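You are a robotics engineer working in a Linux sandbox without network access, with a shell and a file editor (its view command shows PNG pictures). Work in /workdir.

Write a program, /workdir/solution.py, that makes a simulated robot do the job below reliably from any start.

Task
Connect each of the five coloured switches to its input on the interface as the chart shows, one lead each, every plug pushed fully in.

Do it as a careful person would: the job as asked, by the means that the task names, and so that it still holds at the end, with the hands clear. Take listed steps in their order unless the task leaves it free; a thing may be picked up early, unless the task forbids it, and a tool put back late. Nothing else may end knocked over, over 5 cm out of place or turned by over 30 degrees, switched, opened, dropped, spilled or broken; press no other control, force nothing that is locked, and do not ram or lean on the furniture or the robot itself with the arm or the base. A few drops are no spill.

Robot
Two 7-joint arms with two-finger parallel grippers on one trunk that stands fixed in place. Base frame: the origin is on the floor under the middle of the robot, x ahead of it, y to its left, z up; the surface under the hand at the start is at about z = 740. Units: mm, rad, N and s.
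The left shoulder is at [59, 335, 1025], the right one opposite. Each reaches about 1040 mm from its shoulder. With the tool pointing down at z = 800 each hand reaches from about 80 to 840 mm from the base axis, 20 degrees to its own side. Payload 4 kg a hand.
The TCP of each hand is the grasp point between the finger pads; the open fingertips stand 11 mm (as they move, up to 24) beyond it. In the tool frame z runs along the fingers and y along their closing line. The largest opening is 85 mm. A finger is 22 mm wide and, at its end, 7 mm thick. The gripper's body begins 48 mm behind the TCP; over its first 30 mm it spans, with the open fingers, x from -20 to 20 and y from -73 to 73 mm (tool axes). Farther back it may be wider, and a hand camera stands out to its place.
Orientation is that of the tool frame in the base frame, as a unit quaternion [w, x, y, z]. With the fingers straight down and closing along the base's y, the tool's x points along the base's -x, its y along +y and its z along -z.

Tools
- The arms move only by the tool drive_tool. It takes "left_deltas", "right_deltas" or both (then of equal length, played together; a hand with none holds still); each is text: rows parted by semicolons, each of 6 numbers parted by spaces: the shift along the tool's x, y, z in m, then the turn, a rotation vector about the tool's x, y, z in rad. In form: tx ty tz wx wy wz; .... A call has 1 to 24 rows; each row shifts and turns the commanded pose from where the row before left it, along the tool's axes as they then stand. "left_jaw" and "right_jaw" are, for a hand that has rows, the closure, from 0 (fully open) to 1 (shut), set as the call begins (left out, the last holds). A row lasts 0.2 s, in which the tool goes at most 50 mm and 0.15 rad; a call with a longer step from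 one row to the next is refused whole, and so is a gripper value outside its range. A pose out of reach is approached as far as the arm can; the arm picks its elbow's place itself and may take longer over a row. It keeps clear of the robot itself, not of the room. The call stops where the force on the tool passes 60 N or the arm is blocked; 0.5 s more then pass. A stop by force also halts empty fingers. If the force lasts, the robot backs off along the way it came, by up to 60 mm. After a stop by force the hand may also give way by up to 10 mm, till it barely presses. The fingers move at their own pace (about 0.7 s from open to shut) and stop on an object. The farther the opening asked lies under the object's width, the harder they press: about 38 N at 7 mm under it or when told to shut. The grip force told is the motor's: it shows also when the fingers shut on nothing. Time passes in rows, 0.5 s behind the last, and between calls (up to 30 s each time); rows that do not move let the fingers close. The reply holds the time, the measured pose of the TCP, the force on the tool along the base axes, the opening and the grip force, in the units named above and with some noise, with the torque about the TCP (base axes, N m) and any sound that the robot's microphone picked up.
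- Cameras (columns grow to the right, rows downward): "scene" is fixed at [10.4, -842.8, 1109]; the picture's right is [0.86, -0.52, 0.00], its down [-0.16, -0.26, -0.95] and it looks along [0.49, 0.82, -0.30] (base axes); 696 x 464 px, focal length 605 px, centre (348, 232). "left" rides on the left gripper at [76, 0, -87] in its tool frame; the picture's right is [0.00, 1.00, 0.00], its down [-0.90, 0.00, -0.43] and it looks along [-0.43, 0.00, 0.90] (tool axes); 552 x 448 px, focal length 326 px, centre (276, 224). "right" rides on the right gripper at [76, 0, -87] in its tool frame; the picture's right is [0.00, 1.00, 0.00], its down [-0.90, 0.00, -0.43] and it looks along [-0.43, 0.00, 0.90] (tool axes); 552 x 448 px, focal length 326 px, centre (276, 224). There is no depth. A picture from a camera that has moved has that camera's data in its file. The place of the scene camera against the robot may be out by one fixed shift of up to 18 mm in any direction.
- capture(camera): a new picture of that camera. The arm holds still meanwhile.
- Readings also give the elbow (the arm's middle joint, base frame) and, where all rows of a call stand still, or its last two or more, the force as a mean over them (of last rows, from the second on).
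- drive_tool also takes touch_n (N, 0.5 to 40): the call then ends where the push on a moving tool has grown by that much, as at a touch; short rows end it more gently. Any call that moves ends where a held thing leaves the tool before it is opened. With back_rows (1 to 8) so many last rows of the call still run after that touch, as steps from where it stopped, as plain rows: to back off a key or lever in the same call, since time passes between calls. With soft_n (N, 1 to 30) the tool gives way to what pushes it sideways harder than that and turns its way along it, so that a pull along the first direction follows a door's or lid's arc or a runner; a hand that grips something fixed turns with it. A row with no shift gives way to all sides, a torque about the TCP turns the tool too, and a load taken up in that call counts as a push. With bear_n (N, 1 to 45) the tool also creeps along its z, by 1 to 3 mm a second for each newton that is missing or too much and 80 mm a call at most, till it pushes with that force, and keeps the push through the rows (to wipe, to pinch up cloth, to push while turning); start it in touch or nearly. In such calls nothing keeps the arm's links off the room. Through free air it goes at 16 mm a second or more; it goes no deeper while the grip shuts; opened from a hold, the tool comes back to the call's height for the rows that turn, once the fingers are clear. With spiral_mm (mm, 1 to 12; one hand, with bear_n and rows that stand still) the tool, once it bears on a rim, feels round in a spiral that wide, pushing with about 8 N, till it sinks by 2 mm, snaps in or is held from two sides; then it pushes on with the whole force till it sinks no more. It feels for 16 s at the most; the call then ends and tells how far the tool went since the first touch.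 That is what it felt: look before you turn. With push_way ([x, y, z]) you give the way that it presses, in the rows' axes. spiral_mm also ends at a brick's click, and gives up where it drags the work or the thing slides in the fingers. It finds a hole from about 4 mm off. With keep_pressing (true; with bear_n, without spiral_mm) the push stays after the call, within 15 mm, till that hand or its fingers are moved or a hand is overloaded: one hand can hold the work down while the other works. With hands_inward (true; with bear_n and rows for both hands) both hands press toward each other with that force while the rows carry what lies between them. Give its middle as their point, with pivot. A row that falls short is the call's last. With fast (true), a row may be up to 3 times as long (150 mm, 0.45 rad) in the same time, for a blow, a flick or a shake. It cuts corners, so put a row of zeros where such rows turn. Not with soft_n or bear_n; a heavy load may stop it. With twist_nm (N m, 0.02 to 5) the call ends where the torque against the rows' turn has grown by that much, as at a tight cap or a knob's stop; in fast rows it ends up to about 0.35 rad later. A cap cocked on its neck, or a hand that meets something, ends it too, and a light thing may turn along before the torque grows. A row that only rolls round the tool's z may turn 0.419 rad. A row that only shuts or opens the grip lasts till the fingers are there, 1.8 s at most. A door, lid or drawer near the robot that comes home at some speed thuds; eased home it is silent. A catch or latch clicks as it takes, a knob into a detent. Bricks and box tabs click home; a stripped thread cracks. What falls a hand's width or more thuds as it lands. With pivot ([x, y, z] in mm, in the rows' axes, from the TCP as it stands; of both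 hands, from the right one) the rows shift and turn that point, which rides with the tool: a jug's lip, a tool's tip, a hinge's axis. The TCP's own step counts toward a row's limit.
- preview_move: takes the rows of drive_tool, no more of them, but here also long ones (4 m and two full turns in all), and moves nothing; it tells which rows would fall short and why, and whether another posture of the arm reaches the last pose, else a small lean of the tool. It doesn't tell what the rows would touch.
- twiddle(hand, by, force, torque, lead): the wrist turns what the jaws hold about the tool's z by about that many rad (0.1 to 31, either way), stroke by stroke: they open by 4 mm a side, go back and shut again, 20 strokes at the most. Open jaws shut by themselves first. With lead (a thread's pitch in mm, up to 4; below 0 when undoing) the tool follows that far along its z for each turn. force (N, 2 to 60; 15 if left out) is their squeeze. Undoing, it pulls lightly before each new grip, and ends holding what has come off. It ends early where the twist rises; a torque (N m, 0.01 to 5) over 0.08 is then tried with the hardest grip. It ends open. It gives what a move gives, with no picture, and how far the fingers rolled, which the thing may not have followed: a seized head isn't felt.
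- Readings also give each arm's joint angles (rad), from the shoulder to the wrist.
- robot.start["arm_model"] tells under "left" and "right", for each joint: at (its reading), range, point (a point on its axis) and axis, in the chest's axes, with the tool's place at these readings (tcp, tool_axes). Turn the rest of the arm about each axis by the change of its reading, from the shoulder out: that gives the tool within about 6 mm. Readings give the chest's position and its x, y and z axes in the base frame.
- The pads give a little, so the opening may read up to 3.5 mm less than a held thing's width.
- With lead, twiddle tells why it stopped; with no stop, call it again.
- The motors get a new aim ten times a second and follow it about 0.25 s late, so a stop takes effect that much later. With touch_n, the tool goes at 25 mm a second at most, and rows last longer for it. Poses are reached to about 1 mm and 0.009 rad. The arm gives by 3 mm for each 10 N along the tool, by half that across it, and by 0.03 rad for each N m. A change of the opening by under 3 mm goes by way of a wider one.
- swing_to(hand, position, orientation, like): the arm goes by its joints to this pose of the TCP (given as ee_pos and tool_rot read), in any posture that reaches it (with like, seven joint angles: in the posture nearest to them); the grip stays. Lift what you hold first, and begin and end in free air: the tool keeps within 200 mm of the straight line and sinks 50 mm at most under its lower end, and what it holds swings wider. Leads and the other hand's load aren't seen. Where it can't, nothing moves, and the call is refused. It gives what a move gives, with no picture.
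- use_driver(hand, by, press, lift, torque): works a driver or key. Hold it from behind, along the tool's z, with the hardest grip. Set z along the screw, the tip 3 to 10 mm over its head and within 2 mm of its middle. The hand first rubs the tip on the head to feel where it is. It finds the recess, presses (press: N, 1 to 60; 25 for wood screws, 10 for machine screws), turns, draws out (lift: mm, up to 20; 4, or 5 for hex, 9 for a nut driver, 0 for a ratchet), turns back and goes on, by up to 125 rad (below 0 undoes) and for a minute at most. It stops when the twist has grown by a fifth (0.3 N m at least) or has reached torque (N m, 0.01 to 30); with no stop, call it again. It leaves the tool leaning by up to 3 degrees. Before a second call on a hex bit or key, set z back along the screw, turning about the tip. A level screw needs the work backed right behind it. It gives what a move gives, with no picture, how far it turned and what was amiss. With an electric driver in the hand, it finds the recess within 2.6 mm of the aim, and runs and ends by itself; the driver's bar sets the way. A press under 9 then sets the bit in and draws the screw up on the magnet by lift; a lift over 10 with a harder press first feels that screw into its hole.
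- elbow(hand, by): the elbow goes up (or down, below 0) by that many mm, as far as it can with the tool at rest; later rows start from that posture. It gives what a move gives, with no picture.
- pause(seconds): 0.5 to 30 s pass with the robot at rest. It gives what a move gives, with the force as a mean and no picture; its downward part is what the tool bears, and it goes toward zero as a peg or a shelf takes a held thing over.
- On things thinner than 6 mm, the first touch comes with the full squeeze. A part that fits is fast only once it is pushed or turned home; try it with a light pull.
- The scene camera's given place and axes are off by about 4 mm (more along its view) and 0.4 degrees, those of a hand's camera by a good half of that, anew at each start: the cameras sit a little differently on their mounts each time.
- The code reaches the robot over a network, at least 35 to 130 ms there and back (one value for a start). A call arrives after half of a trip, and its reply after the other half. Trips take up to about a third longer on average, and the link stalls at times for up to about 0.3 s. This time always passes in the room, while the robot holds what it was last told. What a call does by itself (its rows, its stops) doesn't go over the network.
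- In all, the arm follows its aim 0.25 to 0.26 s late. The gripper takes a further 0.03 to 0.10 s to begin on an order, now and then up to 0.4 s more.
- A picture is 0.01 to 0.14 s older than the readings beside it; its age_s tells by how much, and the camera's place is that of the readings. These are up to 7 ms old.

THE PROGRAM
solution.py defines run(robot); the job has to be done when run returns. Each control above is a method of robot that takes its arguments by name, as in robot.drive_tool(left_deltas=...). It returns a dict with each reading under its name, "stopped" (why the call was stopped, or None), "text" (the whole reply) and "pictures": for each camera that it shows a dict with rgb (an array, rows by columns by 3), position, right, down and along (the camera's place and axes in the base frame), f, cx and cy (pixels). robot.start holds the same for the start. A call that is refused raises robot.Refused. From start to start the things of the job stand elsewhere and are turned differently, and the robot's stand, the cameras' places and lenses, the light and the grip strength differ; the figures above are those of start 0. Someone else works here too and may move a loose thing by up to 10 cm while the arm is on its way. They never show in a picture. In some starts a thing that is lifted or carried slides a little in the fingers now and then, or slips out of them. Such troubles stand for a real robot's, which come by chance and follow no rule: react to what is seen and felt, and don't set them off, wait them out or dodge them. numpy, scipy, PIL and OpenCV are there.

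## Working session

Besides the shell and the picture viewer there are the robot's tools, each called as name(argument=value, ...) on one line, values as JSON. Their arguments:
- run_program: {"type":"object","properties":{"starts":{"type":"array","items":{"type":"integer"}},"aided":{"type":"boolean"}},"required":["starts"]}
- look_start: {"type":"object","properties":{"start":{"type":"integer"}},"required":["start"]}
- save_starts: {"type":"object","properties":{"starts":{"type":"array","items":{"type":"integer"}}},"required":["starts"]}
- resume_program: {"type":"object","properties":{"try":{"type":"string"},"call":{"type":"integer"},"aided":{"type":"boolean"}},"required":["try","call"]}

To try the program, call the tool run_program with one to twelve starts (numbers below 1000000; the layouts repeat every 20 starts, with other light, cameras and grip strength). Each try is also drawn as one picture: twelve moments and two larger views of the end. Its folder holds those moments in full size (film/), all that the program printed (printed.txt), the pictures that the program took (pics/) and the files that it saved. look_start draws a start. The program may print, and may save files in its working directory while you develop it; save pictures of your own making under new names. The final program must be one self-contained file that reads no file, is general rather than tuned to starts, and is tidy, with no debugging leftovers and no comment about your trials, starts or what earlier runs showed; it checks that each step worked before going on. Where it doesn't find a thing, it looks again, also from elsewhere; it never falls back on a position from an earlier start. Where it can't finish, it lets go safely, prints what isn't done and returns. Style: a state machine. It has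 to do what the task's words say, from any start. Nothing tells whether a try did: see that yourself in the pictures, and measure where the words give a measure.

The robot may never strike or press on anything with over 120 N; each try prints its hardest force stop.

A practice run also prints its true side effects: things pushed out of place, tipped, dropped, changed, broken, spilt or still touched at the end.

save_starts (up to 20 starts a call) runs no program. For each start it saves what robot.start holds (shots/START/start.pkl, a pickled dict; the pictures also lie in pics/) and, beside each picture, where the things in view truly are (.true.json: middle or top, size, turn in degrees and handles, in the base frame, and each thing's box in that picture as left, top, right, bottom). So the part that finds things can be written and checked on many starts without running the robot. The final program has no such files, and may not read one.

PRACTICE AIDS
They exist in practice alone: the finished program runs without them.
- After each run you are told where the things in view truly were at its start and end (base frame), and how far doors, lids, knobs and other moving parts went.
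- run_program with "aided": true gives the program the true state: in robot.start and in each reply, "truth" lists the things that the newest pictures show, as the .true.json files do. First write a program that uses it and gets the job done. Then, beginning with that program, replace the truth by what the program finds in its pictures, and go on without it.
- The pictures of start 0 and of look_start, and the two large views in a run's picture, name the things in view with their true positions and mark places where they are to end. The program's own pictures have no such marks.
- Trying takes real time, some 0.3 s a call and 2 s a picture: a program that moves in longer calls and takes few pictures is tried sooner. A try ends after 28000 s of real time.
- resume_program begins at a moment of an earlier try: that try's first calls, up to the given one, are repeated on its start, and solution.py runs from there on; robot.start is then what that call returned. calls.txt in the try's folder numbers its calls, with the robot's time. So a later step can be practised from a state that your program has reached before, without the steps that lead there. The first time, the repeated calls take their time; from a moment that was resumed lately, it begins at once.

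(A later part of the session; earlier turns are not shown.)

```bash
cd /workdir; p(){ sed -n "/== $2/,/== $3/p" runs/036_start$1/log.txt | sed 's/ q \[[^]]*\]//' | cut -c1-260; echo; }; p 141 'insert @342' 'unplug @375'; p 144 'insert @259' 'measure @26'; p 144 'insert @323' 'recover @337'; p 145 'insert @312' 'measure @31'; p 147 'insert @447' 'measure @45'; p 138 'insert @412' 'find_o'
```

```text
== insert @342 real 1033 yellow switch held (array([ 2. , -0. , 36.7]), np.float64(2.7)) spot [ 413.9 -200.4  746. ]
  [343] t598 l [511.7 163.7 920.8] F [-0.9  0.1  0.8] gap 13.9 23   
  [344] t600 l [506.3 164.2 819. ] F [-0.7 -0.2  0.1] gap 13.9 23   
  [345] t600 l [507.2 165.3 817.9] F [-0.1 -0.2  0.3] gap 13.9 23   
  push face-socket [-0.7 -1.5  8.1] True [' [-1.4, -1.4, -2.1]']
  [346] t607 l [506.9 163.6 809. ] F [-1.3  0.4 -0.4] gap 11.6 20 {'bear_n': 20.0} stopped in row 2 (left hand): it sank and bears again, or is held from two sides; the commanded pose is now th ['the left tool went since the first touch: [-1.4, -1.4, -2.1]', '
  !! Trouble('the plug did not go home')
== recover @346 real 1088 yellow switch held (array([ 2. , -0. , 36.7]), np.float64(2.7)) spot [ 413.9 -200.4  746. ]
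  [347] t608 r [ 438.3 -249.4 1021. ] F [0.1 0.5 1. ] gap 26.3 0   
  [348] t609 r [ 437.8 -250.4 1020. ] F [ 0.2 -0.7  0.7] gap 26.3 0   
  [349] t611 l [506.3 164.  920. ] F [-0.1 -0.4 -0.9] gap 11.6 20   ['heard: pop']
== measure @349 real 1103 yellow switch held (array([ 2. , -0. , 36.7]), np.float64(2.7)) spot [ 413.9 -200.4  746. ]
  [350] t613 l [376.6  -4.5 945.5] F [ 0.5  0.8 -0.7] gap 11.6 20   
  [351] t615 r [ 377.4 -107.3  912.9] F [-0.2 -0.2 -0.6] gap 26.3 0   
  [352] capture right
  fit [380.5 -32.4 917.4] yaw -82 rise -44.9 moved [ 1.8 -2.  -2. ] turned 2.8 c [0.25]
  [353] t617 r [ 385.3 -103.3  944.1] F [ 0.6 -0.3  0. ] gap 26.3 0   
  [354] capture right
  fit [381.2 -35.8 914. ] yaw -81 rise -44.9 moved [ 2.6 -5.4 -5.5] turned 3.6 c [0.27, 0.46]
  [355] t619 r [ 436.9 -249.6 1019.7] F [-0.5  0.3 -0.8] gap 26.3 0   
== insert @355 real 1136 yellow switch held (array([ 4.5,  0. , 44.2]), np.float64(6.2)) spot [ 413.9 -200.4  746. ]
  [356] t621 l [511.7 163.1 918.6] F [0.1 0.6 0.9] gap 11.6 20   
  [357] t623 l [509.6 163.3 825.7] F [0.5 0.2 0.4] gap 11.6 20   
  [358] t624 l [509.  164.7 826.7] F [-0.1 -1.   0.2] gap 11.6 20   
  push face-socket [ 0.7 -0.7  0.9] True ['h: [0.7, 0.2, -6.2]']
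  [359] t628 l [509.1 164.5 809.4] F [-0.2  1.1  0.7] gap 11.6 20 {'bear_n': 20.0} stopped in row 2 (left hand): it sank and bears again, or is held from two sides; the commanded pose is now th ['the left tool went since the first touch: [0.7, 0.2, -6.2]', 'he
== seat @359 real 1176 yellow switch held (array([ 4.5,  0. , 44.2]), np.float64(6.2)) spot [ 413.9 -200.4  746. ]
  [360] t629 l [510.1 164.1 809.1] F [0.2 0.2 0.7] gap 23.8 0   
  [361] t631 l [541.3 164.8 813. ] F [-0.4 -0.6 -0.7] gap 23.8 0   
  [362] t632 l [541.8 163.9 818.2] F [-0.8  0.3  0. ] gap 23.8 0   
  [363] t633 l [507.5 165.  818.7] F [-0.8  0.3 -0.2] gap 23.8 0   
  [364] t634 l [508.7 163.8 817.7] F [ 0.  -0.7 -0.3] gap 23.8 0   
  [365] t634 l [508.7 163.7 817.7] F [0.5 0.1 0.9] gap 8.8 2   
  press yellow switch left [ 0.8 -0.7  3.7] g 6.6 F 7.3
  [366] t637 l [508.9 164.1 816.2] F [-0.2  0.6  7.3] gap 6.6 13 {'bear_n': 8.0}  
  [367] t638 l [508.9 164.2 816.6] F [ 0.1 -0.3 -0.4] gap 24.3 0   
  [368] t640 l [539.  163.7 818.1] F [1.  0.  0.3] gap 24.3 0   
  [369] t646 l [540.7 164.7 940. ] F [-1.   0.   0.4] gap 24.3 0 {'touch_n': 3}  
  [370] t647 l [540.4 164.2 969.2] F [ 0.2 -0.4  0. ] gap 24.3 0 {'touch_n': 3}  
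  [371] t650 l [ 437.4  410.6 1019.8] F [ 0.3 -1.   0. ] gap 24.3 0   
  !! Trouble("the yellow lead's switch plug stands too high")
== recover @371 real 1216 yellow input held (array([ 4.5,  0. , 44.2]), np.float64(6.2)) spot [ 413.9 -200.4  746. ]
  [372] t651 l [ 436.8  409.5 1019.3] F [-0.4  0.1 -0.7] gap 26.3 0   
  [373] t652 l [ 436.7  409.9 1019.2] F [-0.4  0.4  0.5] gap 26.3 0   
  [374] t653 r [ 436.7 -249.5 1020. ] F [ 0.1  0.6 -0.4] gap 26.3 0   
  [375] t654 r [ 437.4 -250.4 1020.3] F [ 1.1 -0.1 -1. ] gap 26.3 0   
== unplug @375 real 1219 yellow input held (array([ 4.5,  0. , 44.2]), np.float64(6.2)) spot [ 413.9 -200.4  746. ]

== insert @259 real 789 green switch held (array([ 0.1,  0. , 37.5]), np.float64(0.4)) spot [404.3 299.7 746. ]
  [260] t455 r [459.6 -19.5 919.8] F [0.1 0.6 0.1] gap 12.2 24   
  [261] t457 r [459.4 -20.5 819.1] F [-0.2 -1.   1. ] gap 12.2 25   
  push face-socket [ 1.7 -0.1 -0.2] False [': [1.3, -0.3, -7.8]']
  [262] t462 r [460.1 -20.4 800.5] F [1.3 0.2 0.6] gap 12.2 24 {'bear_n': 20.0} stopped in row 2 (right hand): it sank and bears again, or is held from two sides; the commanded pose is now t ['the right tool went since the first touch: [1.3, -0.3, -7.8]']
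  !! Trouble('the plug did not go home')
== recover @262 real 809 green switch held (array([ 0.1,  0. , 37.5]), np.float64(0.4)) spot [404.3 299.7 746. ]
  [263] t463 l [ 441.6  309.4 1021. ] F [0.1 0.1 0. ] gap 26.2 0   
  [264] t464 l [ 441.6  309.6 1019.8] F [-0.6  0.1  0.1] gap 26.2 0   
  [265] t465 r [459.9 -21.5 920.6] F [-0.6  0.4  0.2] gap 12.2 25   
== measure @265 real 818 green switch held (array([ 0.1,  0. , 37.5]), np.float64(0.4)) spot [404.3 299.7 746. ]

== insert @323 real 1070 green switch held (array([ 0.9,  0. , 36.4]), np.float64(-1.3)) spot [404.3 299.7 746. ]
  [324] t575 r [456.  -19.4 920.2] F [ 0.2  0.9 -1.3] gap 12.2 24   
  [325] t577 r [456.6 -20.6 817.3] F [ 1.  -0.3  0.7] gap 12.2 24   
  push face-socket [ 0.7  0.1 -1.7] True [': [0.5, -0.1, -8.9]']
  [326] t582 r [457.7 -20.1 797.9] F [-0.1  0.8  0.5] gap 12.2 25 {'bear_n': 20.0} stopped in row 2 (right hand): it sank and bears again, or is held from two sides; the commanded pose is now t ['the right tool went since the first touch: [0.5, -0.1, -8.9]', '
== seat @326 real 1093 green switch held (array([ 0.9,  0. , 36.4]), np.float64(-1.3)) spot [404.3 299.7 746. ]
  [327] t583 r [457.7 -20.1 797.9] F [-0.6 -0.2 -0.4] gap 23.4 0   
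  [328] t584 r [490.3 -20.5 801.8] F [ 0.7 -0.2 -0.1] gap 23.4 0   
  [329] t585 r [489.5 -19.8 816.8] F [-0.1  0.   0.9] gap 23.4 0   
  [330] t586 r [458. -20. 817.] F [ 0.7  0.5 -0.3] gap 23.4 0   
  [331] t588 r [458.6 -19.7 817.3] F [-0.3  1.1  0.2] gap 6.5 13   
  press green switch right [0.4 0.3 5.2] g 6.5 F 8.5
  [332] t590 r [459.  -19.8 816.9] F [-1.8 -0.6  8.5] gap 6.5 13 {'bear_n': 8.0}  
  [333] t591 r [458.8 -20.  817. ] F [ 0.2 -0.4  0.4] gap 24.1 0   
  [334] t593 r [491.6 -20.5 818.6] F [-0.2  0.8  0.2] gap 24.1 0   
  [335] t598 r [490.3 -20.1 938.4] F [ 0.6 -0.1  1.1] gap 24.1 0 {'touch_n': 3}  
  [336] t600 r [490.2 -20.3 969.4] F [-0.4  1.   0. ] gap 24.1 0 {'touch_n': 3}  
  [337] t603 r [ 441.8 -351.3 1020.1] F [ 0.7 -0.8 -0.4] gap 24.1 0   
  !! Trouble("the green lead's switch plug stands too high")
== recover @337 real 1120 green input held (array([ 0.9,  0. , 36.4]), np.float64(-1.3)) spot [404.3 299.7 746. ]

== insert @312 real 878 yellow input held (array([-1.8,  0. , 38. ]), np.float64(1.1)) spot [ 454.3 -350.1  746. ]
  [313] t542 l [ 464.1 -112.   920.9] F [ 0.3 -0.6 -0.6] gap 11.8 32   
  [314] t543 l [ 462.6 -110.3  828.8] F [-0.2 -0.6  0.4] gap 11.8 32   
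  [315] t544 l [ 462.3 -110.   830.3] F [ 0.6  0.1 -0.5] gap 11.8 32   
  push face-socket [ 1.  -0.1  2.4] False [': [0.9, -0.4, -9.2]']
  [316] t547 l [ 462.9 -110.6  814.4] F [ 0.7 -0.2  1.8] gap 11.8 32 {'bear_n': 20.0} stopped in row 2 (left hand): it sank and bears again, or is held from two sides; the commanded pose is now th ['the left tool went since the first touch: [0.9, -0.4, -9.2]']
  !! Trouble('the plug did not go home')
== recover @316 real 897 yellow input held (array([-1.8,  0. , 38. ]), np.float64(1.1)) spot [ 454.3 -350.1  746. ]
  [317] t548 r [ 484.2 -399.8 1019.2] F [ 0.2 -0.7 -0.2] gap 26.4 0   
  [318] t549 r [ 484.2 -399.5 1020.3] F [ 0.3 -0.6  0. ] gap 26.4 0   
  [319] t551 l [ 464.2 -109.1  918.9] F [ 0.  -0.4  0.8] gap 11.8 32   
== measure @319 real 905 yellow input held (array([-1.8,  0. , 38. ]), np.float64(1.1)) spot [ 454.3 -350.1  746. ]

== insert @447 real 1347 red switch held (array([-1. ,  0. , 37.1]), np.float64(-10.7)) spot [ 403.9 -290.1  746. ]
  [448] t800 l [439.7 168.1 921.1] F [0.2 0.9 0.6] gap 11.8 38   
  [449] t802 l [451.5 203.7 818.1] F [-0.6  0.2  0.7] gap 11.8 37   
  [450] t803 l [451.2 200.9 817.7] F [ 0.4  1.4 -0.6] gap 11.8 38   
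  push face-socket [-0.6 -0.9  6.5] False [' [-0.3, -0.9, -8.2]']
  [451] t807 l [451.3 200.3 806.3] F [ 0.3 -0.2 -0.1] gap 11.8 38 {'bear_n': 20.0} stopped in row 2 (left hand): it sank and bears again, or is held from two sides; the commanded pose is now th ['the left tool went since the first touch: [-0.3, -0.9, -8.2]']
  !! Trouble('the plug did not go home')
== recover @451 real 1374 red switch held (array([-1. ,  0. , 37.1]), np.float64(-10.7)) spot [ 403.9 -290.1  746. ]
  [452] t808 r [ 441.9 -299.7 1019.1] F [-0.3 -0.1 -0.9] gap 26.2 0   
  [453] t809 r [ 441.2 -298.8 1018.8] F [-1.3  0.   0.7] gap 26.2 0   
  [454] t811 l [450.3 198.  919.3] F [-0.1 -0.3 -0.2] gap 11.8 38   
== measure @454 real 1381 red switch held (array([-1. ,  0. , 37.1]), np.float64(-10.7)) spot [ 403.9 -290.1  746. ]

== insert @412 real 1246 red input held (array([-0.8, -0. , 39.5]), np.float64(-5.3)) spot [ 404.2 -340.3  746. ]
  [413] t720 l [367.3 -99.4 920.5] F [-0.3 -0.1  0.9] gap 12.0 22   
  [414] t722 l [365.5 -99.4 831.7] F [-0.6  0.   0.1] gap 12.0 22   
  [415] t723 l [ 368.1 -100.9  833.8] F [ 0.1  0.3 -0.3] gap 12.0 22   
  push face-socket [-0.4  0.4 -7.3] True [': [0.8, 0.0, -11.9]']
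  [416] t728 l [ 367.5 -100.3  807.2] F [ 1.  -1.   0.1] gap 12.0 22 {'bear_n': 20.0} stopped in row 2 (left hand): it sank and bears again, or is held from two sides; the commanded pose is now th ['the left tool went since the first touch: [0.8, 0.0, -11.9]',
== seat @416 real 1274 red input held (array([-0.8, -0. , 39.5]), np.float64(-5.3)) spot [ 404.2 -340.3  746. ]
  [417] t729 l [ 367.6 -100.3  808.5] F [0.1 0.8 0. ] gap 23.6 0   
  [418] t730 l [335.  -99.9 811.2] F [0.  0.  0.6] gap 24.3 0   
  [419] t731 l [ 335.7 -100.8  829.5] F [0.3 0.6 0.8] gap 24.3 0   
  [420] t733 l [ 364.3 -100.6  829.3] F [ 0.1 -0.1  0.1] gap 24.3 0   
  [421] t734 l [364.3 -99.5 829. ] F [ 0.2  0.7 -0.1] gap 7.7 0   
  press red input left [ 0.2 -0.5 -0.3] g 7.9 F 7.8
  [422] t736 l [ 364.5 -100.9  822.3] F [-0.8  2.6  7.8] gap 7.9 0 {'bear_n': 8.0}  
  [423] t738 l [ 364.4 -100.6  822.7] F [-0.2  0.   0.1] gap 23.9 0   
  [424] t739 l [331.8 -98.3 829.4] F [-0.1  0.2  0.2] gap 23.7 0   
  [425] t745 l [ 332.6 -100.9  947.9] F [ 0.7 -0.6  0.5] gap 24.1 0 {'touch_n': 3}  
  [426] t746 l [ 332.1 -100.   968.7] F [-0.6 -0.1 -0.1] gap 24.1 0 {'touch_n': 3}  
  [427] t749 l [ 442.9  308.7 1020. ] F [-0.7 -0.6 -0.9] gap 24.1 0   
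== find_other_end @427 real 1300 red switch held (array([-0.8, -0. , 39.5]), np.float64(-5.3)) spot [ 404.2 -340.3  746. ]
```

```bash
cd /workdir && ls && wc -l src/*.py solution.py && cat build.sh && cat src/a_head.py src/b_motion.py
```

```text
__pycache__
build.sh
kin.py
lib.py
lib0.py
lib1.py
pics
runs
shots
solution.py
src
start0
tmp
    81 src/a_head.py
   300 src/b_motion.py
   102 src/c_view.py
     4 src/c_view0.py
   148 src/d_sockets.py
   194 src/e_plugs.py
   583 src/f_job.py
    31 src/z_collect.py
    94 src/z_dev.py
     6 src/z_final.py
  1504 solution.py
  3047 total
#!/bin/bash
# build.sh [tail]: lib.py = all parts; solution.py = all parts (+ tail, with tmp/cfg.py inlined)
cd /workdir; cat $(ls src/[a-y]_*.py | grep -v view0) > lib.py
{ cat lib.py; [ -n "$1" ] && sed -e '/^#CFG/r tmp/cfg.py' src/$1; } > solution.py
python -c "import solution" ; rm -f log.txt
"""Connect five coloured switches to the inputs of a switch interface, as the chart shows.

The plugs lie flat and the sockets face up, so both hands work on every plug: one picks it
up from above by the front of its barrel, the other takes it from behind, along its axis,
and pushes it home. Lengths are in mm, angles in degrees, places in the base frame.
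"""
import itertools
import re
from collections import Counter, namedtuple

import cv2
import numpy as np
from scipy.ndimage import map_coordinates
from scipy.optimize import least_squares
from scipy.spatial.transform import Rotation

AHEAD, UP = np.array([1.0, 0.0, 0.0]), np.array([0.0, 0.0, 1.0])
SIDE = {"left": 1, "right": -1}

# The robot.
FULL_GAP = 85.0
FINGER_REACH = 24.3             # from the TCP to the tips of nearly shut fingers
FINGER_HALF_WIDTH = 11.0
CAMERA_MOUNT = np.array([76.0, 0.0, -87.0])
MOUNT_SPREAD = np.array([2.5, 2.5, 6.0, 0.3, 0.3, 0.3])
CLEAR_VIEW = 11.0               # lean of the tool at which the finger-free view points down
WRIST_BEHIND_TCP = 310.0
WRIST_RANGE = (262.0, 715.0)    # distances of the wrist from the shoulder that the elbow allows
ARM_LENGTH = 730.0              # the same, with the elbow all but straight
FOREARM = 314.0
STEEPEST_ELBOW = (88.0, 412.0)  # out from and over the shoulder; any steeper, the arm may flip over
NEAREST_MEETING = 380.0         # ahead of the robot, where both arms have room

# A jack plug. Its place is the middle of the barrel's face, its axis points along the pin.
PIN_LENGTH = 14.0
PIN_RADIUS = 1.75
BARREL_LENGTH = 24.0
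BARREL_RADIUS = 6.0
BARREL_BACK = 23.5              # where fingers round the strain relief come to rest on it
RELIEF_LENGTH = 11.0
RELIEF_RADII = (3.5, 2.3)
CABLE_RADIUS = 1.4
Plug = namedtuple("Plug", "face axis")

# The desk. The heights are rough; they are measured before anything depends on them.
TABLE_TOP = 740.0
BANK_TOP = 765.0
INTERFACE_TOP = 775.0
RING_RADIUS = 13.0
HUES = {"red": 0, "yellow": 48, "green": 125, "blue": 218}
COLOURS = (*HUES, "white")
ENDS = ("input", "switch")      # of a lead, in the order in which they go in
INTERFACE_SIZE = (42.0, 31.0, 142.0)    # before, behind and to each side of the middle socket
BANK_SIZE = (32.0, 125.0, 237.0)
SHADED_CONTRAST = 0.15          # of a plug's outline, in the hand's own shadow
LEAST_CONTRAST = 0.27           # elsewhere, where a plug is expected
SURE_CONTRAST = 0.345           # and where none is

# Handling.
PICK_GAP = 26.0
PICK_LENGTH = 10.0              # of the barrel, between the fingers that pick it up
PICK_DEPTH = 5.3                # of their tips below its axis
TAKE_GAP = 35.0
RELEASE_GAP = 24.0
SHEDDING_GAP = 60.0             # draws a finger out from under a cable
PRESS_GAP = 7.5                 # passes the strain relief, but not the barrel
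SIDESTEP = 32.0                 # takes the open fingers clear of a standing plug's cable
TAKE_PLAY = 3.0                 # between the fingers of the two hands
CARRY_HEIGHT = 920.0            # keeps a held plug over the seated ones
CLEAR_HEIGHT = 970.0            # keeps the fingers over their cables too
HANG_LENGTH = 420.0             # from the hand that has picked up a plug to the tip of the other
HANG_HEIGHT = TABLE_TOP + HANG_LENGTH + 45
OVERHANG = 55.0                 # of that plug beside the hand
RUN_UP = 45.0                   # over which it is drawn along the table to its place
TETHER = 240.0                  # from its seated partner, at which a loose plug is best laid
LONGEST_SPAN = 235.0            # from its seated partner, at which a plug can be carried high
LASTING_SHIFT = 0.25            # the part of a push that a springy cable keeps
PUSH_FORCE = 20.0
SEAT_FORCE = 8.0
PUSH_YAW = {"input": 180.0, "switch": 0.0}      # keeps the camera off the other row of plugs
MOST_AWKWARD = 900.0            # pick cost above which a plug is left alone


# ---------------------------------------------------------------- geometry

def unit(v):
    v = np.asarray(v, float)
    return v / np.linalg.norm(v, axis=-1, keepdims=True)


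def wrap(angle):
    return (angle + 180.0) % 360.0 - 180.0


def heading(v):
    return np.degrees(np.arctan2(v[1], v[0]))


def direction(yaw, rise=0.0):
    yaw, rise = np.broadcast_arrays(np.radians(yaw), np.radians(rise))
    return np.stack([np.cos(yaw) * np.cos(rise), np.sin(yaw) * np.cos(rise), np.sin(rise)], -1)


def turn(axis, angle):
    return Rotation.from_rotvec(np.radians(angle) * np.asarray(axis, float)).as_matrix()


def angle_between(a, b):
    return np.degrees(Rotation.from_matrix(a.T @ b).magnitude())


def tool(yaw, lean=0.0):
    """Fingers down, the camera toward `yaw`, the wrist leaning that way by `lean`."""
    return turn(UP, yaw) @ np.diag([1.0, -1.0, -1.0]) @ turn([0, 1, 0], -lean)


def tilt_and_yaw(rot):
    """Split an orientation into a tilt (rotation vector) after an upright tool's yaw."""
    axis = np.cross(-UP, rot[:, 2])
    sine = np.linalg.norm(axis)
    tilt = axis * np.arctan2(sine, -rot[2, 2]) / max(sine, 1e-9)
    return tilt, heading(Rotation.from_rotvec(-tilt).as_matrix() @ rot[:, 0])


# ---------------------------------------------------------------- the arms

class Trouble(Exception):
    """A step did not work out."""


class Readings(dict):
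    """The newest readings, and whether a plug has been heard to pop out of its socket."""

    popped = False

    def take(self, reply):
        self.update(reply)
        self.popped |= heard(reply, "pop")
        return reply


def heard(reply, sound):
    return bool(re.search(rf"heard.*\b{sound}", reply["text"]))


class Hand:
    """One arm with its gripper and camera."""

    def __init__(self, robot, name, readings):
        self.robot, self.name, self.readings = robot, name, readings
        self.side = SIDE[name]
        chest = np.array(robot.start["chest axes"]).T
        shoulder = robot.start["arm_model"][name]["point"][1]
        self.shoulder = chest @ shoulder + robot.start["chest position"]
        self.mount_error = np.zeros(6)
        self.aim = self.pose        # where the hand is meant to be
        self.sent = self.pose       # estimate of the commanded pose, which the rows start from

    def read(self, what):
        return self.readings[f"{self.name}_{what}"]

    @property
    def pose(self):
        w, x, y, z = self.read("tool_rot")
        return np.array(self.read("ee_pos")), Rotation.from_quat([x, y, z, w]).as_matrix()

    @property
    def gap(self):
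        return self.read("finger_gap")

    @property
    def holds_plug(self):
        return self.read("grasp_force") > 10 and abs(self.gap - 2 * BARREL_RADIUS) < 3.5

    def wrist(self, pos, rot):
        """Where the wrist is in this pose, from the shoulder."""
        return pos - WRIST_BEHIND_TCP * rot[:, 2] - self.shoulder

    def slack(self, pos, rot):
        """How far the wrist stays from the limits of its reach in this pose."""
        span = np.linalg.norm(self.wrist(pos, rot))
        return min(span - WRIST_RANGE[0], WRIST_RANGE[1] - span)

    def reachable(self, pos):
        """That place, drawn toward the shoulder if the arm is too short for it."""
        wrist = self.wrist(np.asarray(pos), self.aim[1])
        excess = np.hypot(*wrist[:2]) - np.sqrt(ARM_LENGTH ** 2 - wrist[2] ** 2)
        return pos - max(excess, 0) * unit(wrist * [1, 1, 0])

    def crowding(self, pos, rot):
        """How much farther ahead this pose has to be to keep the upper arm off the vertical."""
        ahead, aside, height = self.wrist(pos, rot)
        least = STEEPEST_ELBOW[0] + np.sqrt(max(FOREARM ** 2 - (height - STEEPEST_ELBOW[1]) ** 2, 0))
        return max(np.sqrt(max(least ** 2 - aside ** 2, 0)) - ahead, 0)

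    def outward(self, pos, rot):
        return pos + self.crowding(pos, rot) * AHEAD, rot

    def tipped(self, pos, rot):
        """That pose, leaning toward or away from the shoulder as far as the arm needs."""
        hinge = unit(np.cross(UP, pos - self.shoulder))
        return pos, max((turn(hinge, tip) @ rot for tip in sorted(range(-30, 11, 5), key=abs)),
                        key=lambda rot: min(self.slack(pos, rot) - 25, 0) - self.crowding(pos, rot))

    def drive(self, poses, gap=None, **options):
        """Go through these poses, one a row. Returns the last reply."""
        for first in range(0, len(poses), 24):
            rows, (pos, rot) = [], self.sent
            for to_pos, to_rot in poses[first:first + 24]:
                spin = Rotation.from_matrix(rot.T @ to_rot).as_rotvec()
                rows.append(" ".join(f"{v:.6f}" for v in (*rot.T @ (to_pos - pos) / 1000, *spin)))
                pos, rot = to_pos, to_rot
            call = {f"{self.name}_deltas": "; ".join(rows), **options}
            if gap is not None:
                call[f"{self.name}_jaw"] = 1 - gap / FULL_GAP
            reply = self.readings.take(self.robot.drive_tool(**call))
            self.aim = pos, rot
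            if reply["stopped"] or "bear_n" in options or not self.is_at(pos, rot, 8, 3):
                self.aim = self.sent = self.pose
                break
            now_pos, now_rot = self.pose
            half = Rotation.from_matrix(rot.T @ now_rot).as_rotvec() / 2
            self.sent = (pos + now_pos) / 2, rot @ Rotation.from_rotvec(half).as_matrix()
        return reply

    def is_at(self, pos, rot, shift, angle):
        now_pos, now_rot = self.pose
        return np.linalg.norm(now_pos - pos) < shift and angle_between(now_rot, rot) < angle

    def wrist_roll(self):
        """The camera's yaw from the arm's own heading, counted on past half a turn."""
        pos, rot = self.aim
        roll = tilt_and_yaw(rot)[1] - heading(pos - self.shoulder)
        joint = -self.side * np.degrees(self.read("joint angles")[6])
        return joint + wrap(roll - joint)

    def line(self, pos, rot, step, twist, smooth=False):
        """Poses on the way there: as straight as the shoulder allows, turning as the wrist does."""
        from_pos, from_rot = self.aim
        (from_tilt, from_yaw), (tilt, yaw) = tilt_and_yaw(from_rot), tilt_and_yaw(rot)
        spin = wrap(yaw - from_yaw)
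        swing = wrap(heading(pos - self.shoulder) - heading(from_pos - self.shoulder))
        roll = self.wrist_roll() + spin - swing
        if abs(roll) > (225 if abs(spin - swing) < 25 else 190):
            spin -= 360 * np.sign(roll)
        allowed = max(self.crowding(from_pos, from_rot), self.crowding(pos, rot))

        def pose_at(part):
            tilted = Rotation.from_rotvec(from_tilt + part * (tilt - from_tilt)).as_matrix()
            at, turned = from_pos + part * (pos - from_pos), tilted @ tool(from_yaw + part * spin)
            return at + max(self.crowding(at, turned) - allowed, 0) * AHEAD, turned

        places, turns = zip(*map(pose_at, np.linspace(0, 1, 21)))
        length = 20 * np.linalg.norm(np.diff(places, axis=0), axis=1).max()
        sweep = 20 * np.radians(max(map(angle_between, turns, turns[1:])))
        count = int(max(length / step, sweep / twist)) + 1
        if smooth:
            return [pose_at(part) for part in np.sin(np.linspace(0, np.pi / 2, max(3 * count // 2, 16) + 1)[1:]) ** 2]
        return [pose_at(k / count) for k in range(1, count + 1)]

    def move(self, pos, rot=None, step=None, rest=0, smooth=False, **options):
        """Go straight to a pose, and rest there for some rows. Tells whether a touch ended it.

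        Without a step (per row), the move is a brisk one of an empty hand through free air.
        A smooth one sets off and stops gently, so that a hanging lead does not begin to swing.
        """
        pos = np.asarray(pos, float)
        rot = self.aim[1] if rot is None else rot
        if step is None:
            options["fast"] = True
        for _ in range(3):
            poses = self.line(pos, rot, *((75, 0.17) if step is None else (step, 0.12)), smooth)
            stopped = self.drive(poses + [(pos, rot)] * rest, **options)["stopped"]
            if stopped and "left the tool" in stopped and self.holds_plug:
                continue
            if stopped and "touch_n" in options:
                return True
            if self.is_at(pos, rot, 8, 3):
                return False
            if stopped:
                break
        raise Trouble(f"the {self.name} hand did not get to {np.round(pos)}")

    def settle(self):
        """Make up for what the arm has stopped short of its aim."""
        pos, rot = self.aim
        miss = pos - self.pose[0]
        if np.linalg.norm(miss) > 1.2:
            self.drive([(pos + miss / 3, rot)])
            self.aim = pos, rot

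    def swing(self, pos, rot, roll):
        """Go to a pose by the joints, the elbow over the arm. Tells whether that could be done."""
        like = np.radians([-self.side * heading(pos - self.shoulder), 23, 0, 92, 0, 70,
                           -self.side * np.clip(roll, -160, 160)])
        try:
            self.readings.take(self.robot.swing_to(
                hand=self.name, position=pos.tolist(), like=like.tolist(),
                orientation=np.roll(Rotation.from_matrix(rot).as_quat(), 1).tolist()))
        except self.robot.Refused:
            return False
        self.aim = self.sent = self.pose
        return True

    def straighten(self):
        """Bring the elbow back over the arm if it has wandered round the shoulder."""
        joints = np.array(self.read("joint angles"))
        if joints[1] > 0 and abs(joints[2]) < 1.2 and np.abs(joints[::2]).max() < 2.9:
            return
        if not self.swing(*self.aim, self.wrist_roll()):
            self.readings.take(self.robot.elbow(hand=self.name, by=150))
            self.aim = self.sent = self.pose

    def park(self, pos):
        """Wait at a place to the side, the camera toward the middle."""
        pos, rot = self.outward(np.asarray(pos, float), tool(-self.side * 90))
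        is_wound_up = self.side * self.wrist_roll() > 100
        if not (is_wound_up and self.swing(pos, rot, -self.side * 90)):
            self.move(pos, rot)
            self.straighten()

    def shift(self, offset, **options):
        return self.move(self.aim[0] + offset, **options)

    def follow(self, places, rot, step=10, **options):
        """Go through some places in one call, turning to `rot` on the way to the last."""
        poses, start = [], self.aim
        for k, pos in enumerate(places, 1):
            poses += self.line(pos, rot if k == len(places) else self.aim[1], step, 0.1)
            self.aim = poses[-1]
        self.aim = start
        if self.drive(poses, **options)["stopped"]:
            raise Trouble(f"the {self.name} hand was stopped")

    def grip(self, gap):
        return self.drive([self.aim], gap=gap)

    def shed_cable(self):
        """Spread the empty fingers for a moment if a cable is felt to hang on one."""
        if np.linalg.norm(self.read("wrist_force")) > 3:
            self.grip(SHEDDING_GAP)
            self.grip(RELEASE_GAP)

    def picture(self):
        reply = self.readings.take(self.robot.capture(camera=self.name))
        return View(reply["pictures"][self.name], self)

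    def look(self, target, distance, yaw, lean=0.0, roll=0.0, **options):
        """A picture of a place from above, or from a camera leaning toward `yaw` or beside it."""
        hinge = unit(np.cross(UP, target - self.shoulder))
        for tip in sorted(range(-40, 41, 5), key=abs):
            swing = turn(hinge, tip) @ turn(direction(yaw), roll)
            rot = swing @ tool(yaw, lean - CLEAR_VIEW)
            pos = target + distance * swing @ direction(yaw, 90 - lean) - rot @ CAMERA_MOUNT
            if self.slack(pos, rot) > 0 and not self.crowding(pos, rot):
                self.move(pos, rot, rest=1, **options)
                return self.picture()
        raise Trouble(f"the {self.name} hand cannot look at {np.round(target)}")

    def pick_pose(self, plug):
        """The most upright pose round the front of a lying plug, the camera over its cable."""
        grip = plug.face - PICK_LENGTH * plug.axis
        slants = itertools.product(range(-9, 25, 3), (0, -4, 4, -8, 8))
        for lean, roll in sorted(slants, key=lambda s: abs(s[0]) + 4 * abs(s[1])):
            rot = tool(heading(-plug.axis), lean) @ turn([1, 0, 0], roll)
            pos = grip - rot @ [FINGER_HALF_WIDTH, 0, FINGER_REACH - PICK_DEPTH]
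            if self.slack(pos, rot) > 0:
                return pos, rot
        return None

    def pinch(self, pos, rot):
        """Go down to a pose at the table, feeling for the table's top, and shut the fingers."""
        self.move(pos + 9 * UP, rot, step=25)
        self.settle()
        if self.move(pos - 3 * UP, step=3, touch_n=3):
            self.shift(0.8 * UP, step=3)
        self.grip(0)

    def check_hold(self):
        if not self.holds_plug:
            raise Trouble(f"the {self.name} hand does not hold the plug")
```

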